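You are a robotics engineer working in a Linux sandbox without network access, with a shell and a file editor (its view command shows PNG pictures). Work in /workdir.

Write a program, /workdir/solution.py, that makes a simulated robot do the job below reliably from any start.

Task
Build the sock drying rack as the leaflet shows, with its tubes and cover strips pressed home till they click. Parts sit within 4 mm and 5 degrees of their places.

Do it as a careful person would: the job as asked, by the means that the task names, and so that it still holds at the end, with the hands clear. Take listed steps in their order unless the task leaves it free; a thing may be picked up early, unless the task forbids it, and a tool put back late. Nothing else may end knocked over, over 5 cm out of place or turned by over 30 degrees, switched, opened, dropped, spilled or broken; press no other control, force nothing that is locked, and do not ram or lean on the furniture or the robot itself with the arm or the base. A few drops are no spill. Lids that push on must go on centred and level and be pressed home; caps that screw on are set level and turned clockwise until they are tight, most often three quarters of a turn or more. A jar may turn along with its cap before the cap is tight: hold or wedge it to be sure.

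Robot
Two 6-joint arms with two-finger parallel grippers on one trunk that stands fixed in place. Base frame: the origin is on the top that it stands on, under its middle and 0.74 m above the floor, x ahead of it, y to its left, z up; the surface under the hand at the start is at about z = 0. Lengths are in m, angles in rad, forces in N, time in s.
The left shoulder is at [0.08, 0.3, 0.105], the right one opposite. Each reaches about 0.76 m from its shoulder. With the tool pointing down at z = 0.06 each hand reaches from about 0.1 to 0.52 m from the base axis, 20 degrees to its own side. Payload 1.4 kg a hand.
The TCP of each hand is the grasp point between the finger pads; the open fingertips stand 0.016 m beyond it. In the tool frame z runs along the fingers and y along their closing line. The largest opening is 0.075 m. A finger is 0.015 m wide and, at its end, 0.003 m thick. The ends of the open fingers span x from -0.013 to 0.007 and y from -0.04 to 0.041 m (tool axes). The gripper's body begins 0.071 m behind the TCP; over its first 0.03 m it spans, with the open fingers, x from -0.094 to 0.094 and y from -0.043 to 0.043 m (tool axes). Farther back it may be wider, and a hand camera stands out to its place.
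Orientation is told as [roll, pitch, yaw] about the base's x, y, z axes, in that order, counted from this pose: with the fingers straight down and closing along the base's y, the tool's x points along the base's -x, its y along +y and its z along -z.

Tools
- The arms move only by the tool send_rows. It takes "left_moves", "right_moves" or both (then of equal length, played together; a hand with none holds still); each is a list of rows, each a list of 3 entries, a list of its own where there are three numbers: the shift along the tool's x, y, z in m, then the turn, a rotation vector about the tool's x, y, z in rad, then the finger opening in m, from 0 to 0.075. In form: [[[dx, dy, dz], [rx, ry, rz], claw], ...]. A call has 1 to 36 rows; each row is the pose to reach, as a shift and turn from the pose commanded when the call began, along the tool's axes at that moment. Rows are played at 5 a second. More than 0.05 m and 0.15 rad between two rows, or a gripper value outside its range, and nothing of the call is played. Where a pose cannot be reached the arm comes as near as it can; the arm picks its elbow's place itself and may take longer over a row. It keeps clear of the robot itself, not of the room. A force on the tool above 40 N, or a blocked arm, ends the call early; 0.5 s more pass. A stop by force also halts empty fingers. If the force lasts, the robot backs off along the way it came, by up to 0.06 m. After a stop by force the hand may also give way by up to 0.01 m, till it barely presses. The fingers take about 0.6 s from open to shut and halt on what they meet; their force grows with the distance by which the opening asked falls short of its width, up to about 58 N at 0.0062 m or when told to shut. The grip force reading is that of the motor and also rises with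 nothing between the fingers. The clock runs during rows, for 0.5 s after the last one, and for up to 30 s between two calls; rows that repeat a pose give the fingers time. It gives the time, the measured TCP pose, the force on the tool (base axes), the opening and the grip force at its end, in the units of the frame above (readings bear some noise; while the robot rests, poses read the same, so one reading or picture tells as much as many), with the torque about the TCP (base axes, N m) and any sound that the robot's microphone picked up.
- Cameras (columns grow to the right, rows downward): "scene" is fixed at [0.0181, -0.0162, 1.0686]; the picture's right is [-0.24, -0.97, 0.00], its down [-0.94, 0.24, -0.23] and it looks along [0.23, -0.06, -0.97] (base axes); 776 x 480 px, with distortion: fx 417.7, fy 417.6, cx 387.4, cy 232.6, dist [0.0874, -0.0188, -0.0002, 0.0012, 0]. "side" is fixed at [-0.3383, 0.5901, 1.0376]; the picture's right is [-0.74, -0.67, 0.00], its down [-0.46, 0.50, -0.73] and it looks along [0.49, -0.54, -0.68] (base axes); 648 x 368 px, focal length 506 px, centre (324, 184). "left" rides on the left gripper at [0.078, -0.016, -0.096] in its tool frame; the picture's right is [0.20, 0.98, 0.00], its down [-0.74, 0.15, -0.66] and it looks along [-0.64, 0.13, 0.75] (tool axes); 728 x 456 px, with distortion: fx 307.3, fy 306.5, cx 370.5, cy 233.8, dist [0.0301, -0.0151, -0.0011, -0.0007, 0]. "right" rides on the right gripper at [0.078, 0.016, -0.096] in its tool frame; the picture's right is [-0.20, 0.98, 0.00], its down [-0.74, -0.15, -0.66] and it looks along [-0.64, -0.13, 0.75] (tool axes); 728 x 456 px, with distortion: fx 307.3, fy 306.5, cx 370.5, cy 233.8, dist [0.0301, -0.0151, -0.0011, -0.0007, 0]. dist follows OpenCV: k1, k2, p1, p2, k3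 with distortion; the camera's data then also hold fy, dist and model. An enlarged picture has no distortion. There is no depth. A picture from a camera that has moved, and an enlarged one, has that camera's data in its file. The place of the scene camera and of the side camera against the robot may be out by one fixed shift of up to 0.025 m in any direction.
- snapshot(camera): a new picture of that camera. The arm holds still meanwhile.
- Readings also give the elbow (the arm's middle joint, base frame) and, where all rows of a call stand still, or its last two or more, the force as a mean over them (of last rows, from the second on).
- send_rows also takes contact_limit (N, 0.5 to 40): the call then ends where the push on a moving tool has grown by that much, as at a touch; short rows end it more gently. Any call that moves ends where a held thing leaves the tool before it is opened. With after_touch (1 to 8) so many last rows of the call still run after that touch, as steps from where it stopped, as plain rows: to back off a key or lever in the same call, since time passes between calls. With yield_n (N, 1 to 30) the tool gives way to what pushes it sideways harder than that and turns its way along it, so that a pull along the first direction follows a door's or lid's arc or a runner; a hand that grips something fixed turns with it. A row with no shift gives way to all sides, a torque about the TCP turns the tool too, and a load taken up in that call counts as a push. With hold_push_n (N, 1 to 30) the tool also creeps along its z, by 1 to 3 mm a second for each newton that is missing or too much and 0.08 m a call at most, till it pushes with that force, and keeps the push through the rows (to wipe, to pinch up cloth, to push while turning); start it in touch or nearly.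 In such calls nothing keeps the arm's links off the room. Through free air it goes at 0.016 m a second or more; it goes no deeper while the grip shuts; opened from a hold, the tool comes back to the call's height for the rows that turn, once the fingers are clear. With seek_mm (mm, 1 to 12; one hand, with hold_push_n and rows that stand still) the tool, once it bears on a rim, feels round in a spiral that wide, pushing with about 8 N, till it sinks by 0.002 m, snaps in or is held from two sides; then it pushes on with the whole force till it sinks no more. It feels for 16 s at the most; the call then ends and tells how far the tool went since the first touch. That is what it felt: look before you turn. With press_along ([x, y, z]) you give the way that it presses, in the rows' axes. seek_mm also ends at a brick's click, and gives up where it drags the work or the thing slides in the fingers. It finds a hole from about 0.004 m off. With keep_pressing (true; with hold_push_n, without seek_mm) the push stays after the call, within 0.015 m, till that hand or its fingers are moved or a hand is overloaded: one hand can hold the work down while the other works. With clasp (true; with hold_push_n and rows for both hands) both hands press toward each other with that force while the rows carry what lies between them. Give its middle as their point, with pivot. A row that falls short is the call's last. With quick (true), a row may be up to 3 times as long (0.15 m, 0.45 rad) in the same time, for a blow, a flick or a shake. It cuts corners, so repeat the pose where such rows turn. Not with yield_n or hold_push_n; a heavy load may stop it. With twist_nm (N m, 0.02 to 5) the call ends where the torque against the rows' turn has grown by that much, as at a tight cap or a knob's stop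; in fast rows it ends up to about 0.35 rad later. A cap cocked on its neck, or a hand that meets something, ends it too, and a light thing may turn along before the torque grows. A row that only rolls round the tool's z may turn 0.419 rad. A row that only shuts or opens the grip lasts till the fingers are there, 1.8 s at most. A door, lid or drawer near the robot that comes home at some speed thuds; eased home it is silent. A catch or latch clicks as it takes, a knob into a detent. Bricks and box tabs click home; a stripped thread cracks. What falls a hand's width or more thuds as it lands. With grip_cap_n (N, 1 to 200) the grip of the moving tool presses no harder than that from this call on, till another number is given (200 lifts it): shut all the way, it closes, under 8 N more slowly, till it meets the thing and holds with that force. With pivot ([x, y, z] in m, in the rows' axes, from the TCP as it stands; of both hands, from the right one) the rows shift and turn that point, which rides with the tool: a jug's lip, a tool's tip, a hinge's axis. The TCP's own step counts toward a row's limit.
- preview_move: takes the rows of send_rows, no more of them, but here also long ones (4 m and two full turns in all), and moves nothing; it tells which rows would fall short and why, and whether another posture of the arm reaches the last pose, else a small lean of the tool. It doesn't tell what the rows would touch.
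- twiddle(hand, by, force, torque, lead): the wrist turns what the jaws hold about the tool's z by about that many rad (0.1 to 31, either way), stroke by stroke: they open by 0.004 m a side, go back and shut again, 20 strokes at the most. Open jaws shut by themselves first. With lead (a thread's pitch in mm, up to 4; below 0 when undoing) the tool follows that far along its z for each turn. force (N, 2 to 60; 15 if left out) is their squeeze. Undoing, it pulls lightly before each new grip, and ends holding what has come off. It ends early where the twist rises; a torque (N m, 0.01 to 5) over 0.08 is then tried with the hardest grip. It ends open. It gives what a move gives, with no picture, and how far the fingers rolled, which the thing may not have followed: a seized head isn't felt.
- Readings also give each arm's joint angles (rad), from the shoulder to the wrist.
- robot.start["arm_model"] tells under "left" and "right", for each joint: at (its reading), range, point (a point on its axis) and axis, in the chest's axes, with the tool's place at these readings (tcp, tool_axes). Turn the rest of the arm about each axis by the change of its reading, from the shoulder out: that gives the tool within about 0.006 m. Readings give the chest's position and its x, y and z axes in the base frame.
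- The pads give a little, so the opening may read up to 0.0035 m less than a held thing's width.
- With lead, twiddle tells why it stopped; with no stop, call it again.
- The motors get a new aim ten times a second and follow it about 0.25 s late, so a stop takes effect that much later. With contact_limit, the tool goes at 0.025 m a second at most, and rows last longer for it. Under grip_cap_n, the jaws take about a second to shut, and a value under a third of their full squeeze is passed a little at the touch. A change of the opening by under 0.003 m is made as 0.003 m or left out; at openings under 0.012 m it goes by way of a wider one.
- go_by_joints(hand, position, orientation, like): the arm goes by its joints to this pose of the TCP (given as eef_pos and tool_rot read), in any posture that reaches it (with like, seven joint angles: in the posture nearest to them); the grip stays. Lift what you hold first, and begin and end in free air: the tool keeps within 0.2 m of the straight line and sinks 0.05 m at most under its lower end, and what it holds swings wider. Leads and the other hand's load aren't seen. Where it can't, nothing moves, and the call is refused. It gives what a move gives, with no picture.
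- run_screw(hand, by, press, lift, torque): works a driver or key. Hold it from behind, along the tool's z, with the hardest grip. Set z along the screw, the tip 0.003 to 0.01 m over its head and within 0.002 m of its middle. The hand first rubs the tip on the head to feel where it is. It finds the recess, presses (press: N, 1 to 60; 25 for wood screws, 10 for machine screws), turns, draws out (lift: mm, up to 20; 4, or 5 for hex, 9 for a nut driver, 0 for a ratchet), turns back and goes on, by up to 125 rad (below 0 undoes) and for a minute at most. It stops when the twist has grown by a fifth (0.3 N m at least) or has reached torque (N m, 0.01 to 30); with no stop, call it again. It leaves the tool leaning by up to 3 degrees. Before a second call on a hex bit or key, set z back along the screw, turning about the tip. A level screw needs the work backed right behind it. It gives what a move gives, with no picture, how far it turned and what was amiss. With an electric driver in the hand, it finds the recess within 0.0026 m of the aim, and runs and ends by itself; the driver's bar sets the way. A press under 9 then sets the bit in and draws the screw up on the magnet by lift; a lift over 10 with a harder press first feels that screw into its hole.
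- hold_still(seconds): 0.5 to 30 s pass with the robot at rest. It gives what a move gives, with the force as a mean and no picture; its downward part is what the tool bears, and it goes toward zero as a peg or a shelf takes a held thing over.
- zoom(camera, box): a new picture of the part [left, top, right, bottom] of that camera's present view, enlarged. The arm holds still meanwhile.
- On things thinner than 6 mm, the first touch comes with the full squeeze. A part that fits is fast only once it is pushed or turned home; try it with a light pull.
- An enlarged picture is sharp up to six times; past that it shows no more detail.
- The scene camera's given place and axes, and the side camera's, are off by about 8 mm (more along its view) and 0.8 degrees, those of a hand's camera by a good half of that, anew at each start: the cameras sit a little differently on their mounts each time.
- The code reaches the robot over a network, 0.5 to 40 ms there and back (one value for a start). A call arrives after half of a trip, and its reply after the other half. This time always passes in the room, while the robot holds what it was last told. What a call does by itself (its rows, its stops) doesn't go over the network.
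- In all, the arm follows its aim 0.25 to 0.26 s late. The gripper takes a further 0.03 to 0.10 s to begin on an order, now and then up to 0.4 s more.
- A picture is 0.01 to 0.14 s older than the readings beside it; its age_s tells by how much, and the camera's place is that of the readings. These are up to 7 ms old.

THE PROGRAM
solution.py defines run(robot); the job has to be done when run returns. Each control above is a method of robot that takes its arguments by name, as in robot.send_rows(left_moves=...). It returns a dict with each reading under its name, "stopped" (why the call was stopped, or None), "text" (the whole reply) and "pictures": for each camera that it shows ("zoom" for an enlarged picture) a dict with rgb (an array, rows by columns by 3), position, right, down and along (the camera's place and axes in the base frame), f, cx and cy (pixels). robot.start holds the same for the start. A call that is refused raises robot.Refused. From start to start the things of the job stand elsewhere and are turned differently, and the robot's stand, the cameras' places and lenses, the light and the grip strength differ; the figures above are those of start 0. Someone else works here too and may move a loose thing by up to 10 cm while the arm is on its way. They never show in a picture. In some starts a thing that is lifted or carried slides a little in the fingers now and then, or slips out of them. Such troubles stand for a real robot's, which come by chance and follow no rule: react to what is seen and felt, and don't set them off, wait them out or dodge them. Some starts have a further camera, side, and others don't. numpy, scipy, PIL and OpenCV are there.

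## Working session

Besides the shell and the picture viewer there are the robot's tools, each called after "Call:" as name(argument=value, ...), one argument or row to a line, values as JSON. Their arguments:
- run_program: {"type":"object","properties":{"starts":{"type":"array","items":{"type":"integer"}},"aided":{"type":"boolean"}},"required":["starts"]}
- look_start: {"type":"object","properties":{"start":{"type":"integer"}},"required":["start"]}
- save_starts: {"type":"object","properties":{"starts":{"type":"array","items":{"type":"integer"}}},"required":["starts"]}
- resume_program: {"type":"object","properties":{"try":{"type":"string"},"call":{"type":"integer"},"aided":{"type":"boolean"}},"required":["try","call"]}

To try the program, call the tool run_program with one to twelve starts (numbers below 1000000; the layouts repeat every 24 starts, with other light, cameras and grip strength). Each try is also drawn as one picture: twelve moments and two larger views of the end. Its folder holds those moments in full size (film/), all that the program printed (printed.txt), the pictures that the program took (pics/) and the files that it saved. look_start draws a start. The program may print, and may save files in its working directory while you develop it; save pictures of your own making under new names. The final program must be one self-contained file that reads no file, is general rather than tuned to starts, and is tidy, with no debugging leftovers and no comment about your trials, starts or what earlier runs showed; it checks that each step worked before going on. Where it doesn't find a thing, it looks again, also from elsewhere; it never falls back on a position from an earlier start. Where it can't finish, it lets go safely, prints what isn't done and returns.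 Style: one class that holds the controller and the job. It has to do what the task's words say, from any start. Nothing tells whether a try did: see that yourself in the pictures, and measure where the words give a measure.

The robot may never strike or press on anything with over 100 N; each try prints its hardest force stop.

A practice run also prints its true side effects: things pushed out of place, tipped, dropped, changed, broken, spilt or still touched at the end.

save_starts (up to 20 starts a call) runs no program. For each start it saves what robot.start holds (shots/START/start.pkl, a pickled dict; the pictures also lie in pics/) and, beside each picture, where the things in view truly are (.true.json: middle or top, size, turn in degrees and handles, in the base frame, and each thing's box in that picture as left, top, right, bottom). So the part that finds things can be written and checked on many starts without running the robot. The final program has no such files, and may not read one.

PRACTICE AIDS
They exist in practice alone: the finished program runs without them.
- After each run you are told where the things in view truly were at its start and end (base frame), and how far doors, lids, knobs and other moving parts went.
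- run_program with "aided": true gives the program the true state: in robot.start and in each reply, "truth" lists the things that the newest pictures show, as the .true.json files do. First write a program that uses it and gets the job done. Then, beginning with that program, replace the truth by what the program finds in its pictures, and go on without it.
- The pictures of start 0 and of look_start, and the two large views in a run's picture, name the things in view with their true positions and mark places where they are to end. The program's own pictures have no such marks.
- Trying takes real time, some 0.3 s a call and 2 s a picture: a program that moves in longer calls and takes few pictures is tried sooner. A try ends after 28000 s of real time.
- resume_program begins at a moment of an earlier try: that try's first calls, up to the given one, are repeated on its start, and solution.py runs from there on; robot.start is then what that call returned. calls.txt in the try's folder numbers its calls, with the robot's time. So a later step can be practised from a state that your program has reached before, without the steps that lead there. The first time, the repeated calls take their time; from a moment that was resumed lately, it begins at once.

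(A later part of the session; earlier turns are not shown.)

Call:
run_program(
  starts=[9001,9003,9005,9007,9009,9011,9013,9015,9017,9019,9021,9023],
)

```text
start 9001: the program ran to its end; ended at 1375 s after 694 calls; force stops 0; side effects: none; picture: runs/063_start9001/film.png
truly, at the start (base frame, m): rack base middle [0.359, 0.235, 0.017], turned -174.0 degrees; notched rail middle [0.314, -0.102, 0.024], turned 0.0 degrees; notched rail middle [0.368, -0.07, 0.024], turned -5.0 degrees; drying rod middle [0.143, 0.588, 0.023], turned -101.0 degrees; drying rod middle [0.176, 0.581, 0.023], turned -101.0 degrees; drying rod middle [0.21, 0.575, 0.023], turned -101.0 degrees; drying rod middle [0.243, 0.568, 0.023], turned -101.0 degrees; drying rod middle [0.277, 0.562, 0.023], turned -101.0 degrees; drying rod middle [0.31, 0.556, 0.023], turned -101.0 degrees; upright tube middle [0.49, 0.038, 0.085], turned -95.0 degrees; upright tube middle [0.485, -0.022, 0.085], turned -95.0 degrees; upright tube middle [0.48, -0.082, 0.085], turned -95.0 degrees; upright tube middle [0.474, -0.142, 0.085], turned -95.0 degrees; cover strip middle [0.137, -0.057, 0.005], turned 29.0 degrees; cover strip middle [0.254, -0.008, 0.005], turned 9.0 degrees; leaflet middle [0.66, 0.201, 0.133], turned -94.0 degrees
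truly, at the end (base frame, m): rack base middle [0.359, 0.235, 0.017], turned -174.0 degrees; notched rail middle [0.47, 0.246, 0.174], turned 6.0 degrees; notched rail middle [0.247, 0.223, 0.174], turned 6.0 degrees; drying rod middle [0.362, 0.183, 0.183], turned -174.0 degrees; drying rod middle [0.367, 0.15, 0.183], turned -174.0 degrees; drying rod middle [0.361, 0.217, 0.183], turned -174.0 degrees; drying rod middle [0.352, 0.285, 0.183], turned -174.0 degrees; drying rod middle [0.35, 0.319, 0.183], turned -174.0 degrees; drying rod middle [0.358, 0.252, 0.183], turned -174.0 degrees; upright tube middle [0.239, 0.298, 0.086], turned -89.0 degrees; upright tube middle [0.478, 0.171, 0.086], turned -40.0 degrees; upright tube middle [0.462, 0.322, 0.086], turned -102.0 degrees; upright tube middle [0.255, 0.147, 0.086], turned -167.0 degrees; cover strip middle [0.247, 0.223, 0.194], turned 6.0 degrees; cover strip middle [0.47, 0.246, 0.194], turned 6.0 degrees

start 9003: the program ran to its end; ended at 1355 s after 707 calls; force stops 0; side effects: none; picture: runs/063_start9003/film.png
truly, at the start (base frame, m): rack base middle [0.25, -0.168, 0.017], turned -78.0 degrees; notched rail middle [0.349, -0.5, 0.024], turned 4.0 degrees; notched rail middle [0.4, -0.47, 0.024], turned 0.0 degrees; drying rod middle [0.255, 0.163, 0.023], turned -81.0 degrees; drying rod middle [0.289, 0.168, 0.023], turned -81.0 degrees; drying rod middle [0.322, 0.174, 0.023], turned -81.0 degrees; drying rod middle [0.356, 0.179, 0.023], turned -81.0 degrees; drying rod middle [0.389, 0.185, 0.023], turned -81.0 degrees; drying rod middle [0.423, 0.19, 0.023], turned -81.0 degrees; upright tube middle [0.487, -0.368, 0.085], turned -98.0 degrees; upright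 tube middle [0.484, -0.427, 0.085], turned -93.0 degrees; upright tube middle [0.482, -0.487, 0.085], turned -93.0 degrees; upright tube middle [0.479, -0.547, 0.085], turned -93.0 degrees; cover strip middle [0.145, -0.523, 0.005], turned -56.0 degrees; cover strip middle [0.291, -0.45, 0.005], turned 4.0 degrees; rod rest middle [0.34, 0.177, 0.013], turned -81.0 degrees
truly, at the end (base frame, m): rack base middle [0.25, -0.168, 0.017], turned -78.0 degrees; notched rail middle [0.226, -0.059, 0.174], turned 102.0 degrees; notched rail middle [0.272, -0.279, 0.174], turned 102.0 degrees; drying rod middle [0.333, -0.15, 0.183], turned -78.0 degrees; drying rod middle [0.233, -0.171, 0.183], turned -78.0 degrees; drying rod middle [0.199, -0.179, 0.183], turned -78.0 degrees; drying rod middle [0.266, -0.165, 0.183], turned -78.0 degrees; drying rod middle [0.166, -0.188, 0.183], turned -78.0 degrees; drying rod middle [0.299, -0.158, 0.183], turned -78.0 degrees; upright tube middle [0.198, -0.294, 0.086], turned -84.0 degrees; upright tube middle [0.152, -0.074, 0.086], turned 26.0 degrees; upright tube middle [0.347, -0.263, 0.086], turned -35.0 degrees; upright tube middle [0.301, -0.043, 0.086], turned -109.0 degrees; cover strip middle [0.226, -0.059, 0.194], turned 102.0 degrees; cover strip middle [0.272, -0.279, 0.194], turned 102.0 degrees
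the rail is gone

start 9005: the program ran to its end; ended at 1449 s after 781 calls; force stops 0; side effects: none; picture: runs/063_start9005/film.png
truly, at the start (base frame, m): rack base middle [0.28, -0.192, 0.017], turned -102.0 degrees; notched rail middle [0.446, -0.163, 0.024], turned 0.0 degrees; notched rail middle [0.355, -0.505, 0.024], turned -180.0 degrees; drying rod middle [0.213, 0.182, 0.023], turned -110.0 degrees; drying rod middle [0.245, 0.171, 0.023], turned -110.0 degrees; drying rod middle [0.277, 0.16, 0.023], turned -110.0 degrees; drying rod middle [0.31, 0.148, 0.023], turned -110.0 degrees; drying rod middle [0.342, 0.137, 0.023], turned -110.0 degrees; drying rod middle [0.374, 0.126, 0.023], turned -110.0 degrees; upright tube middle [0.488, -0.384, 0.085], turned -95.0 degrees; upright tube middle [0.483, -0.444, 0.085], turned -95.0 degrees; upright tube middle [0.478, -0.504, 0.085], turned -95.0 degrees; upright tube middle [0.473, -0.563, 0.085], turned -95.0 degrees; cover strip middle [0.133, -0.495, 0.005], turned -167.0 degrees; cover strip middle [0.254, -0.474, 0.005], turned -4.0 degrees; rod rest middle [0.294, 0.154, 0.013], turned -110.0 degrees
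truly, at the end (base frame, m): rack base middle [0.28, -0.192, 0.017], turned -102.0 degrees; notched rail middle [0.302, -0.082, 0.174], turned 79.0 degrees; notched rail middle [0.257, -0.302, 0.174], turned -101.0 degrees; drying rod middle [0.363, -0.211, 0.183], turned -102.0 degrees; drying rod middle [0.229, -0.183, 0.183], turned -101.0 degrees; drying rod middle [0.196, -0.177, 0.183], turned -101.0 degrees; drying rod middle [0.297, -0.197, 0.183], turned -102.0 degrees; drying rod middle [0.33, -0.204, 0.183], turned -102.0 degrees; drying rod middle [0.263, -0.191, 0.183], turned 78.0 degrees; upright tube middle [0.183, -0.287, 0.086], turned -113.0 degrees; upright tube middle [0.228, -0.067, 0.086], turned 18.0 degrees; upright tube middle [0.332, -0.317, 0.086], turned -154.0 degrees; upright tube middle [0.377, -0.098, 0.086], turned -9.0 degrees; cover strip middle [0.302, -0.082, 0.194], turned 79.0 degrees; cover strip middle [0.257, -0.302, 0.194], turned 79.0 degrees
stopped in row 7 (right hand): the held thing left the tool; the commanded pose is now the measured one
the strip is gone

start 9007: the program ran to its end; ended at 1365 s after 700 calls; force stops 0; side effects: none; picture: runs/063_start9007/film.png
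truly, at the start (base frame, m): rack base middle [0.345, -0.034, 0.017], turned -90.0 degrees; notched rail middle [0.452, -0.489, 0.024], turned -88.0 degrees; notched rail middle [0.413, -0.302, 0.024], turned -1.0 degrees; drying rod middle [0.302, 0.312, 0.023], turned -111.0 degrees; drying rod middle [0.334, 0.3, 0.023], turned -111.0 degrees; drying rod middle [0.366, 0.288, 0.023], turned -111.0 degrees; drying rod middle [0.398, 0.276, 0.023], turned -111.0 degrees; drying rod middle [0.429, 0.264, 0.023], turned -111.0 degrees; drying rod middle [0.461, 0.252, 0.023], turned -111.0 degrees; upright tube middle [0.48, -0.243, 0.085], turned -93.0 degrees; upright tube middle [0.479, -0.302, 0.085], turned -91.0 degrees; upright tube middle [0.478, -0.362, 0.085], turned -91.0 degrees; upright tube middle [0.477, -0.422, 0.085], turned -91.0 degrees; cover strip middle [0.12, -0.042, 0.005], turned 179.0 degrees; cover strip middle [0.278, -0.326, 0.005], turned -10.0 degrees; rod rest middle [0.382, 0.282, 0.013], turned -111.0 degrees
truly, at the end (base frame, m): rack base middle [0.345, -0.035, 0.017], turned -91.0 degrees; notched rail middle [0.346, 0.076, 0.174], turned -91.0 degrees; notched rail middle [0.344, -0.147, 0.174], turned -91.0 degrees; drying rod middle [0.329, -0.037, 0.183], turned 89.0 degrees; drying rod middle [0.295, -0.035, 0.183], turned 89.0 degrees; drying rod middle [0.362, -0.035, 0.183], turned 89.0 degrees; drying rod middle [0.26, -0.036, 0.183], turned 89.0 degrees; drying rod middle [0.43, -0.037, 0.183], turned 89.0 degrees; drying rod middle [0.397, -0.039, 0.183], turned 89.0 degrees; upright tube middle [0.422, 0.076, 0.086], turned 17.0 degrees; upright tube middle [0.42, -0.148, 0.086], turned -131.0 degrees;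 upright tube middle [0.268, -0.147, 0.086], turned -9.0 degrees; upright tube middle [0.27, 0.077, 0.086], turned 23.0 degrees; cover strip middle [0.346, 0.076, 0.194], turned -91.0 degrees; cover strip middle [0.344, -0.147, 0.194], turned 89.0 degrees
the tube is no longer where it was

start 9009: the program ran to its end; ended at 1396 s after 703 calls; force stops 0; side effects: none; picture: runs/063_start9009/film.png
truly, at the start (base frame, m): rack base middle [0.236, 0.003, 0.017], turned 168.0 degrees; notched rail middle [0.336, -0.309, 0.024], turned 9.0 degrees; notched rail middle [0.398, -0.286, 0.024], turned 0.0 degrees; drying rod middle [0.252, 0.317, 0.023], turned -59.0 degrees; drying rod middle [0.281, 0.335, 0.023], turned -59.0 degrees; drying rod middle [0.31, 0.352, 0.023], turned -59.0 degrees; drying rod middle [0.339, 0.37, 0.023], turned -59.0 degrees; drying rod middle [0.368, 0.388, 0.023], turned -59.0 degrees; drying rod middle [0.397, 0.405, 0.023], turned -59.0 degrees; upright tube middle [0.468, -0.235, 0.085], turned -96.0 degrees; upright tube middle [0.475, -0.298, 0.085], turned -85.0 degrees; upright tube middle [0.481, -0.357, 0.085], turned -85.0 degrees; upright tube middle [0.486, -0.417, 0.085], turned -85.0 degrees; cover strip middle [0.155, -0.335, 0.005], turned -177.0 degrees; cover strip middle [0.249, -0.258, 0.005], turned -14.0 degrees; rod rest middle [0.325, 0.362, 0.013], turned -59.0 degrees
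truly, at the end (base frame, m): rack base middle [0.236, 0.002, 0.017], turned 168.0 degrees; notched rail middle [0.126, 0.026, 0.174], turned 168.0 degrees; notched rail middle [0.345, -0.021, 0.174], turned -12.0 degrees; drying rod middle [0.231, -0.014, 0.183], turned -12.0 degrees; drying rod middle [0.239, 0.019, 0.183], turned -12.0 degrees; drying rod middle [0.218, -0.081, 0.183], turned -12.0 degrees; drying rod middle [0.255, 0.086, 0.183], turned -12.0 degrees; drying rod middle [0.245, 0.053, 0.183], turned 168.0 degrees; drying rod middle [0.222, -0.048, 0.183], turned -12.0 degrees; upright tube middle [0.11, -0.049, 0.086], turned 93.0 degrees; upright tube middle [0.142, 0.1, 0.086], turned 127.0 degrees; upright tube middle [0.361, 0.053, 0.086], turned -98.0 degrees; upright tube middle [0.329, -0.096, 0.086], turned -5.0 degrees; cover strip middle [0.126, 0.026, 0.194], turned -12.0 degrees; cover strip middle [0.345, -0.021, 0.194], turned -12.0 degrees

start 9011: the program ran to its end; ended at 1386 s after 699 calls; force stops 0; side effects: none; picture: runs/063_start9011/film.png
truly, at the start (base frame, m): rack base middle [0.278, -0.225, 0.017], turned 177.0 degrees; notched rail middle [0.405, -0.771, 0.024], turned 115.0 degrees; notched rail middle [0.303, -0.578, 0.024], turned -4.0 degrees; drying rod middle [0.209, 0.059, 0.023], turned -79.0 degrees; drying rod middle [0.243, 0.065, 0.023], turned -79.0 degrees; drying rod middle [0.276, 0.072, 0.023], turned -79.0 degrees; drying rod middle [0.309, 0.078, 0.023], turned -79.0 degrees; drying rod middle [0.343, 0.085, 0.023], turned -79.0 degrees; drying rod middle [0.376, 0.092, 0.023], turned -79.0 degrees; upright tube middle [0.476, -0.481, 0.085], turned -98.0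 degrees; upright tube middle [0.468, -0.54, 0.085], turned -98.0 degrees; upright tube middle [0.46, -0.6, 0.085], turned -98.0 degrees; upright tube middle [0.453, -0.659, 0.085], turned -98.0 degrees; cover strip middle [0.204, -0.575, 0.005], turned 2.0 degrees; cover strip middle [0.099, -0.535, 0.005], turned -146.0 degrees; small hanger middle [0.447, 0.425, 0.005], turned -90.0 degrees
truly, at the end (base frame, m): rack base middle [0.279, -0.225, 0.017], turned 177.0 degrees; notched rail middle [0.167, -0.22, 0.174], turned 177.0 degrees; notched rail middle [0.391, -0.23, 0.174], turned 177.0 degrees; drying rod middle [0.28, -0.242, 0.183], turned 177.0 degrees; drying rod middle [0.285, -0.139, 0.183], turned 177.0 degrees; drying rod middle [0.281, -0.173, 0.183], turned 177.0 degrees; drying rod middle [0.278, -0.207, 0.183], turned 177.0 degrees; drying rod middle [0.275, -0.309, 0.183], turned 177.0 degrees; drying rod middle [0.276, -0.275, 0.183], turned 177.0 degrees; upright tube middle [0.163, -0.295, 0.086], turned -98.0 degrees; upright tube middle [0.387, -0.306, 0.086], turned -44.0 degrees; upright tube middle [0.394, -0.154, 0.086], turned -4.0 degrees; upright tube middle [0.17, -0.143, 0.086], turned -48.0 degrees; cover strip middle [0.167, -0.22, 0.194], turned 177.0 degrees; cover strip middle [0.391, -0.23, 0.194], turned -3.0 degrees

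start 9013: the program ran to its end; ended at 1334 s after 673 calls; force stops 0; side effects: none; picture: runs/063_start9013/film.png
truly, at the start (base frame, m): rack base middle [0.309, 0.238, 0.017], turned 6.0 degrees; notched rail middle [0.326, -0.129, 0.024], turned 1.0 degrees; notched rail middle [0.112, -0.01, 0.024], turned -173.0 degrees; drying rod middle [0.257, 0.573, 0.023], turned -106.0 degrees; drying rod middle [0.29, 0.564, 0.023], turned -106.0 degrees; drying rod middle [0.323, 0.554, 0.023], turned -106.0 degrees; drying rod middle [0.356, 0.545, 0.023], turned -106.0 degrees; drying rod middle [0.388, 0.536, 0.023], turned -106.0 degrees; drying rod middle [0.421, 0.527, 0.023], turned -106.0 degrees; upright tube middle [0.467, 0.033, 0.085], turned -89.0 degrees; upright tube middle [0.468, -0.027, 0.085], turned -89.0 degrees; upright tube middle [0.469, -0.087, 0.085], turned -89.0 degrees; upright tube middle [0.471, -0.147, 0.085], turned -89.0 degrees; cover strip middle [0.193, -0.076, 0.005], turned -8.0 degrees; cover strip middle [0.626, -0.063, 0.005], turned -177.0 degrees; rod rest middle [0.34, 0.55, 0.013], turned -106.0 degrees
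truly, at the end (base frame, m): rack base middle [0.309, 0.238, 0.017], turned 6.0 degrees; notched rail middle [0.42, 0.25, 0.174], turned 6.0 degrees; notched rail middle [0.199, 0.226, 0.174], turned -174.0 degrees; drying rod middle [0.317, 0.153, 0.183], turned -174.0 degrees; drying rod middle [0.301, 0.323, 0.183], turned -174.0 degrees; drying rod middle [0.305, 0.255, 0.183], turned -174.0 degrees; drying rod middle [0.313, 0.221, 0.183], turned -174.0 degrees; drying rod middle [0.315, 0.187, 0.183], turned -174.0 degrees; drying rod middle [0.304, 0.289, 0.183], turned -174.0 degrees; upright tube middle [0.429, 0.175, 0.086], turned -88.0 degrees; upright tube middle [0.412, 0.326, 0.086], turned -5.0 degrees; upright tube middle [0.19, 0.302, 0.086], turned 7.0 degrees; upright tube middle [0.206, 0.151, 0.086], turned -80.0 degrees; cover strip middle [0.42, 0.25, 0.194], turned 6.0 degrees; cover strip middle [0.199, 0.226, 0.194], turned -174.0 degrees

start 9015: the program ran to its end; ended at 1444 s after 720 calls; force stops 0; side effects: none; picture: runs/063_start9015/film.png
truly, at the start (base frame, m): rack base middle [0.319, -0.31, 0.017], turned -80.0 degrees; notched rail middle [0.043, -0.546, 0.024], turned 26.0 degrees; notched rail middle [0.343, -0.722, 0.024], turned -173.0 degrees; drying rod middle [0.143, 0.021, 0.023], turned -84.0 degrees; drying rod middle [0.177, 0.025, 0.023], turned -84.0 degrees; drying rod middle [0.211, 0.028, 0.023], turned -84.0 degrees; drying rod middle [0.244, 0.032, 0.023], turned -84.0 degrees; drying rod middle [0.278, 0.036, 0.023], turned -84.0 degrees; drying rod middle [0.312, 0.039, 0.023], turned -84.0 degrees; upright tube middle [0.43, -0.559, 0.085], turned -91.0 degrees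; upright tube middle [0.429, -0.619, 0.085], turned -91.0 degrees; upright tube middle [0.428, -0.679, 0.085], turned -91.0 degrees; upright tube middle [0.427, -0.739, 0.085], turned -91.0 degrees; cover strip middle [0.159, -0.667, 0.005], turned -2.0 degrees; cover strip middle [0.25, -0.647, 0.005], turned -20.0 degrees; small hanger middle [0.397, 0.375, 0.005], turned -90.0 degrees
truly, at the end (base frame, m): rack base middle [0.319, -0.31, 0.017], turned -80.0 degrees; notched rail middle [0.338, -0.421, 0.174], turned 100.0 degrees; notched rail middle [0.3, -0.2, 0.174], turned -80.0 degrees; drying rod middle [0.269, -0.32, 0.183], turned 100.0 degrees; drying rod middle [0.303, -0.314, 0.183], turned 100.0 degrees; drying rod middle [0.403, -0.297, 0.183], turned -81.0 degrees; drying rod middle [0.37, -0.303, 0.183], turned 100.0 degrees; drying rod middle [0.235, -0.327, 0.183], turned 100.0 degrees; drying rod middle [0.336, -0.309, 0.183], turned 100.0 degrees; upright tube middle [0.375, -0.187, 0.086], turned 87.0 degrees; upright tube middle [0.226, -0.212, 0.086], turned -21.0 degrees; upright tube middle [0.263, -0.433, 0.086], turned -64.0 degrees; upright tube middle [0.413, -0.408, 0.086], turned 5.0 degrees; cover strip middle [0.3, -0.2, 0.194], turned 100.0 degrees; cover strip middle [0.338, -0.421, 0.194], turned 100.0 degrees

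start 9017: the program ran to its end; ended at 1442 s after 713 calls; force stops 0; side effects: none; picture: runs/063_start9017/film.png
truly, at the start (base frame, m): rack base middle [0.405, -0.004, 0.017], turned -89.0 degrees; notched rail middle [0.325, -0.43, 0.024], turned -177.0 degrees; notched rail middle [0.394, -0.33, 0.024], turned 9.0 degrees; drying rod middle [0.308, 0.307, 0.023], turned -77.0 degrees; drying rod middle [0.341, 0.315, 0.023], turned -77.0 degrees; drying rod middle [0.374, 0.322, 0.023], turned -77.0 degrees; drying rod middle [0.407, 0.33, 0.023], turned -77.0 degrees; drying rod middle [0.44, 0.337, 0.023], turned -77.0 degrees; drying rod middle [0.473, 0.345, 0.023], turned -77.0 degrees; upright tube middle [0.488, -0.258, 0.085], turned -92.0 degrees; upright tube middle [0.485, -0.318, 0.085], turned -92.0 degrees; upright tube middle [0.483, -0.378, 0.085], turned -92.0 degrees; upright tube middle [0.48, -0.438, 0.085], turned -92.0 degrees; cover strip middle [0.161, -0.18, 0.005], turned -168.0 degrees; cover strip middle [0.251, -0.289, 0.005], turned 7.0 degrees; rod rest middle [0.391, 0.326, 0.013], turned -77.0 degrees
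truly, at the end (base frame, m): rack base middle [0.406, -0.004, 0.017], turned -89.0 degrees; notched rail middle [0.404, 0.108, 0.174], turned -89.0 degrees; notched rail middle [0.409, -0.116, 0.174], turned 91.0 degrees; drying rod middle [0.458, -0.005, 0.183], turned -89.0 degrees; drying rod middle [0.423, -0.004, 0.183], turned -89.0 degrees; drying rod middle [0.389, -0.007, 0.183], turned -89.0 degrees; drying rod middle [0.492, -0.003, 0.183], turned 92.0 degrees; drying rod middle [0.355, -0.007, 0.183], turned 91.0 degrees; drying rod middle [0.322, -0.008, 0.183], turned -89.0 degrees; upright tube middle [0.484, -0.114, 0.086], turned -4.0 degrees; upright tube middle [0.479, 0.11, 0.086], turned -9.0 degrees; upright tube middle [0.327, 0.106, 0.086], turned 6.0 degrees; upright tube middle [0.332, -0.118, 0.086], turned -7.0 degrees; cover strip middle [0.409, -0.116, 0.194], turned 91.0 degrees; cover strip middle [0.404, 0.108, 0.194], turned 91.0 degrees

start 9019: the program ran to its end; ended at 1386 s after 692 calls; force stops 0; side effects: none; picture: runs/063_start9019/film.png
truly, at the start (base frame, m): rack base middle [0.319, -0.243, 0.017], turned 179.0 degrees; notched rail middle [0.32, -0.477, 0.024], turned 160.0 degrees; notched rail middle [0.4, -0.57, 0.024], turned 0.0 degrees; drying rod middle [0.161, 0.048, 0.023], turned -66.0 degrees; drying rod middle [0.192, 0.062, 0.023], turned -66.0 degrees; drying rod middle [0.223, 0.076, 0.023], turned -66.0 degrees; drying rod middle [0.254, 0.089, 0.023], turned -66.0 degrees; drying rod middle [0.285, 0.103, 0.023], turned -66.0 degrees; drying rod middle [0.316, 0.117, 0.023], turned -66.0 degrees; upright tube middle [0.468, -0.471, 0.085], turned -84.0 degrees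; upright tube middle [0.475, -0.53, 0.085], turned -84.0 degrees; upright tube middle [0.481, -0.59, 0.085], turned -84.0 degrees; upright tube middle [0.488, -0.65, 0.085], turned -84.0 degrees; cover strip middle [0.203, -0.485, 0.005], turned -16.0 degrees; cover strip middle [0.109, -0.493, 0.005], turned 169.0 degrees; small hanger middle [0.447, 0.425, 0.005], turned -90.0 degrees
truly, at the end (base frame, m): rack base middle [0.319, -0.244, 0.017], turned 179.0 degrees; notched rail middle [0.43, -0.246, 0.174], turned -2.0 degrees; notched rail middle [0.207, -0.241, 0.174], turned 179.0 degrees; drying rod middle [0.32, -0.192, 0.183], turned 179.0 degrees; drying rod middle [0.319, -0.227, 0.183], turned 179.0 degrees; drying rod middle [0.318, -0.328, 0.183], turned 179.0 degrees; drying rod middle [0.321, -0.158, 0.183], turned -1.0 degrees; drying rod middle [0.318, -0.294, 0.183], turned 179.0 degrees; drying rod middle [0.318, -0.261, 0.183], turned 179.0 degrees; upright tube middle [0.205, -0.317, 0.086], turned -26.0 degrees; upright tube middle [0.432, -0.17, 0.086], turned -122.0 degrees; upright tube middle [0.208, -0.165, 0.086], turned -49.0 degrees; upright tube middle [0.429, -0.322, 0.086], turned -33.0 degrees; cover strip middle [0.43, -0.246, 0.194], turned -2.0 degrees; cover strip middle [0.207, -0.241, 0.194], turned -1.0 degrees

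start 9021: the program ran to its end; ended at 1411 s after 712 calls; force stops 0; side effects: none; picture: runs/063_start9021/film.png
truly, at the start (base frame, m): rack base middle [0.353, 0.172, 0.017], turned 2.0 degrees; notched rail middle [0.565, -0.106, 0.024], turned -11.0 degrees; notched rail middle [0.325, -0.118, 0.024], turned -1.0 degrees; drying rod middle [0.241, 0.59, 0.023], turned -115.0 degrees; drying rod middle [0.272, 0.575, 0.023], turned -115.0 degrees; drying rod middle [0.303, 0.561, 0.023], turned -115.0 degrees; drying rod middle [0.333, 0.547, 0.023], turned -115.0 degrees; drying rod middle [0.364, 0.532, 0.023], turned -115.0 degrees; drying rod middle [0.395, 0.518, 0.023], turned -115.0 degrees; upright tube middle [0.412, -0.006, 0.085], turned -90.0 degrees; upright tube middle [0.412, -0.066, 0.085], turned -90.0 degrees; upright tube middle [0.412, -0.126, 0.085], turned -90.0 degrees; upright tube middle [0.413, -0.186, 0.085], turned -90.0 degrees; cover strip middle [0.088, 0.002, 0.005], turned 179.0 degrees; cover strip middle [0.27, -0.109, 0.005], turned 2.0 degrees; tube holder middle [0.412, -0.096, 0.016], turned -90.0 degrees
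truly, at the end (base frame, m): rack base middle [0.353, 0.172, 0.017], turned 2.0 degrees; notched rail middle [0.241, 0.167, 0.174], turned 3.0 degrees; notched rail middle [0.464, 0.176, 0.174], turned 2.0 degrees; drying rod middle [0.356, 0.087, 0.183], turned -178.0 degrees; drying rod middle [0.356, 0.12, 0.183], turned -178.0 degrees; drying rod middle [0.351, 0.223, 0.183], turned -178.0 degrees; drying rod middle [0.347, 0.256, 0.183], turned -178.0 degrees; drying rod middle [0.351, 0.189, 0.183], turned -178.0 degrees; drying rod middle [0.352, 0.155, 0.183], turned -178.0 degrees; upright tube middle [0.238, 0.243, 0.086], turned -53.0 degrees; upright tube middle [0.468, 0.101, 0.086], turned -166.0 degrees; upright tube middle [0.461, 0.253, 0.086], turned 27.0 degrees; upright tube middle [0.244, 0.091, 0.086], turned -61.0 degrees; cover strip middle [0.241, 0.167, 0.194], turned -177.0 degrees; cover strip middle [0.464, 0.176, 0.194], turned 3.0 degrees

start 9023: the program ran to its end; ended at 1390 s after 714 calls; force stops 0; side effects: none; picture: runs/063_start9023/film.png
truly, at the start (base frame, m): rack base middle [0.319, 0.019, 0.017], turned -102.0 degrees; notched rail middle [0.59, -0.381, 0.024], turned -23.0 degrees; notched rail middle [0.134, 0.036, 0.024], turned -176.0 degrees; drying rod middle [0.195, 0.413, 0.023], turned -111.0 degrees; drying rod middle [0.227, 0.401, 0.023], turned -111.0 degrees; drying rod middle [0.259, 0.389, 0.023], turned -111.0 degrees; drying rod middle [0.291, 0.377, 0.023], turned -111.0 degrees; drying rod middle [0.322, 0.364, 0.023], turned -111.0 degrees; drying rod middle [0.354, 0.352, 0.023], turned -111.0 degrees; upright tube middle [0.443, -0.2, 0.085], turned -93.0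 degrees; upright tube middle [0.44, -0.26, 0.085], turned -93.0 degrees; upright tube middle [0.437, -0.32, 0.085], turned -93.0 degrees; upright tube middle [0.434, -0.38, 0.085], turned -93.0 degrees; cover strip middle [0.161, -0.23, 0.005], turned 0.0 degrees; cover strip middle [0.312, -0.257, 0.005], turned 149.0 degrees; tube holder middle [0.438, -0.29, 0.016], turned -93.0 degrees
truly, at the end (base frame, m): rack base middle [0.319, 0.019, 0.017], turned -102.0 degrees; notched rail middle [0.296, -0.091, 0.174], turned -102.0 degrees; notched rail middle [0.341, 0.128, 0.174], turned -102.0 degrees; drying rod middle [0.402, 0.002, 0.183], turned -102.0 degrees; drying rod middle [0.269, 0.029, 0.183], turned 78.0 degrees; drying rod middle [0.302, 0.022, 0.183], turned 78.0 degrees; drying rod middle [0.235, 0.035, 0.183], turned 78.0 degrees; drying rod middle [0.369, 0.01, 0.183], turned 78.0 degrees; drying rod middle [0.335, 0.015, 0.183], turned -102.0 degrees; upright tube middle [0.371, -0.106, 0.086], turned 7.0 degrees; upright tube middle [0.416, 0.113, 0.086], turned -43.0 degrees; upright tube middle [0.267, 0.144, 0.086], turned 13.0 degrees; upright tube middle [0.222, -0.075, 0.086], turned 13.0 degrees; cover strip middle [0.341, 0.128, 0.194], turned 78.0 degrees; cover strip middle [0.296, -0.091, 0.194], turned 78.0 degrees
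```

```bash
cd /workdir && cmp solution.py old/final_063.py && echo same && ls runs | tail -15 && cat ends.py && ls runs/063_start9005 && cat runs/063_start9005/printed.txt | tail -30
```

```text
same
061_start7220
061_start9000
062_start7212
063_start9001
063_start9003
063_start9005
063_start9007
063_start9009
063_start9011
063_start9013
063_start9015
063_start9017
063_start9019
063_start9021
063_start9023
# ends.py FILE : lines "start base(x y) 2 rails 6 rods 4 tubes 2 strips" in mm -> worst offset of each kind from its place
import sys,numpy as np
N=(np.arange(6)-2.5)*34
for l in open(sys.argv[1]):
    v=list(map(float,l.split()));s=int(v[0]);yaw=v[1];p=np.reshape(v[2:],(-1,2));b,ra,ro,tu,st=p[0],p[1:3],p[3:9],p[9:13],p[13:]
    def err(P,G,a):
        R=np.array([[np.cos(a),np.sin(a)],[-np.sin(a),np.cos(a)]]);d=np.linalg.norm(((P-b)@R.T)[:,None]-np.array(G),axis=2)
        assert len(set(d.argmin(1)))==len(G);return d.min(1)
    S=[(x,y) for x in(-112,112) for y in(-76,76)];A=np.radians(yaw+np.linspace(-.6,.6,61));a=A[np.argmin([(err(tu,S,x)**2).sum() for x in A])]
    print(s,'tube %.1f rail %.1f rod %.1f strip %.1f'%(err(tu,S,a).max(),err(ra,[(-112,0),(112,0)],a).max(),err(ro,[(0,y) for y in N],a).max(),err(st,[(-112,0),(112,0)],a).max()))
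calls.txt
film
film.png
pics
printed.txt
solution.py
stopped in row 7 (right hand): the held thing left the tool; the commanded pose is now the measured one
the strip is gone
```

View /workdir/runs/063_start9005/film.png

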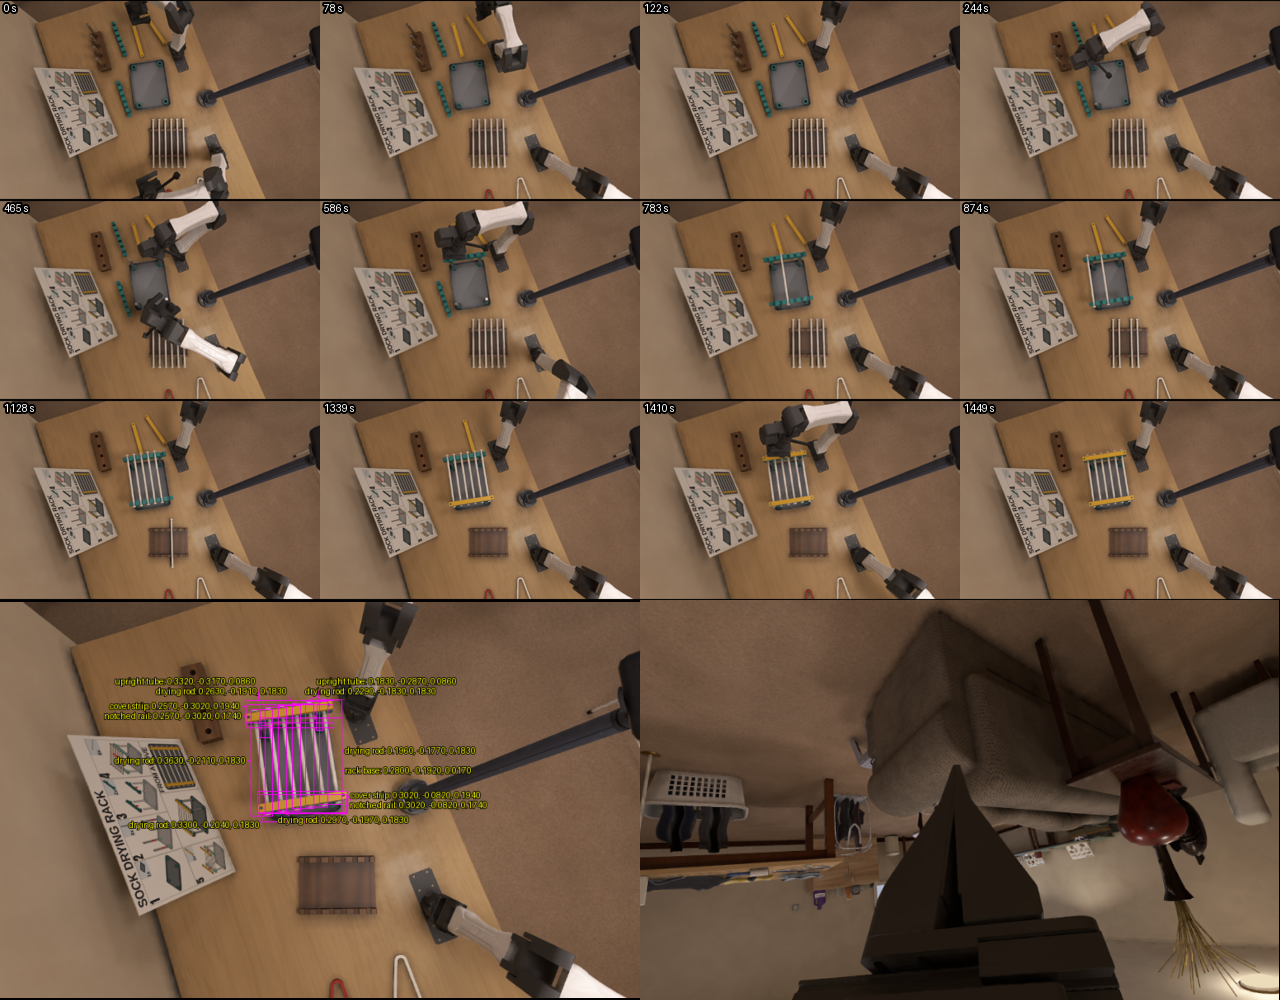

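```bash
cd /workdir && ls runs/063_start9005/film && python3 -c "
from PIL import Image
import glob
for f in sorted(glob.glob('runs/063_start9005/film/*')): print(f, Image.open(f).size)
"; for s in runs/063_*; do echo "== $s"; cat $s/printed.txt; tail -1 $s/calls.txt | cut -c1-150; done
```

```text
00_0s.png
01_78s.png
02_122s.png
03_244s.png
04_465s.png
05_586s.png
06_783s.png
07_874s.png
08_1128s.png
09_1339s.png
10_1410s.png
11_1449s.png
runs/063_start9005/film/00_0s.png (640, 400)
runs/063_start9005/film/01_78s.png (640, 400)
runs/063_start9005/film/02_122s.png (640, 400)
runs/063_start9005/film/03_244s.png (640, 400)
runs/063_start9005/film/04_465s.png (640, 400)
runs/063_start9005/film/05_586s.png (640, 400)
runs/063_start9005/film/06_783s.png (640, 400)
runs/063_start9005/film/07_874s.png (640, 400)
runs/063_start9005/film/08_1128s.png (640, 400)
runs/063_start9005/film/09_1339s.png (640, 400)
runs/063_start9005/film/10_1410s.png (640, 400)
runs/063_start9005/film/11_1449s.png (640, 400)
== runs/063_start9001
694 1374.7 s zoom
== runs/063_start9003
the rail is gone
707 1354.8 s zoom
== runs/063_start9005
stopped in row 7 (right hand): the held thing left the tool; the commanded pose is now the measured one
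the strip is gone
781 1449.2 s zoom
== runs/063_start9007
the tube is no longer where it was
700 1364.6 s zoom
== runs/063_start9009
703 1396.1 s zoom
== runs/063_start9011
699 1385.7 s zoom
== runs/063_start9013
673 1333.5 s zoom
== runs/063_start9015
720 1444.0 s zoom
== runs/063_start9017
713 1441.9 s zoom
== runs/063_start9019
692 1386.0 s zoom
== runs/063_start9021
712 1410.6 s zoom
== runs/063_start9023
714 1389.5 s zoom
```

```bash
cd /workdir && mkdir -p scratch && python3 -c "
from PIL import Image, ImageDraw
import glob
fs=sorted(glob.glob('runs/063_*/film.png'))
for k in range(0,12,2):
    W=Image.new('RGB',(1280,1600))
    for j in range(2):
        im=Image.open(fs[k+j]).convert('RGB').crop((0,600,640,1000)).resize((1280,800),Image.LANCZOS)
        ImageDraw.Draw(im).text((5,5),fs[k+j],fill=(255,255,255))
        W.paste(im,(0,800*j))
    W.save('scratch/end063_%d.png'%(k//2))
"
```

```text
(no output)
```

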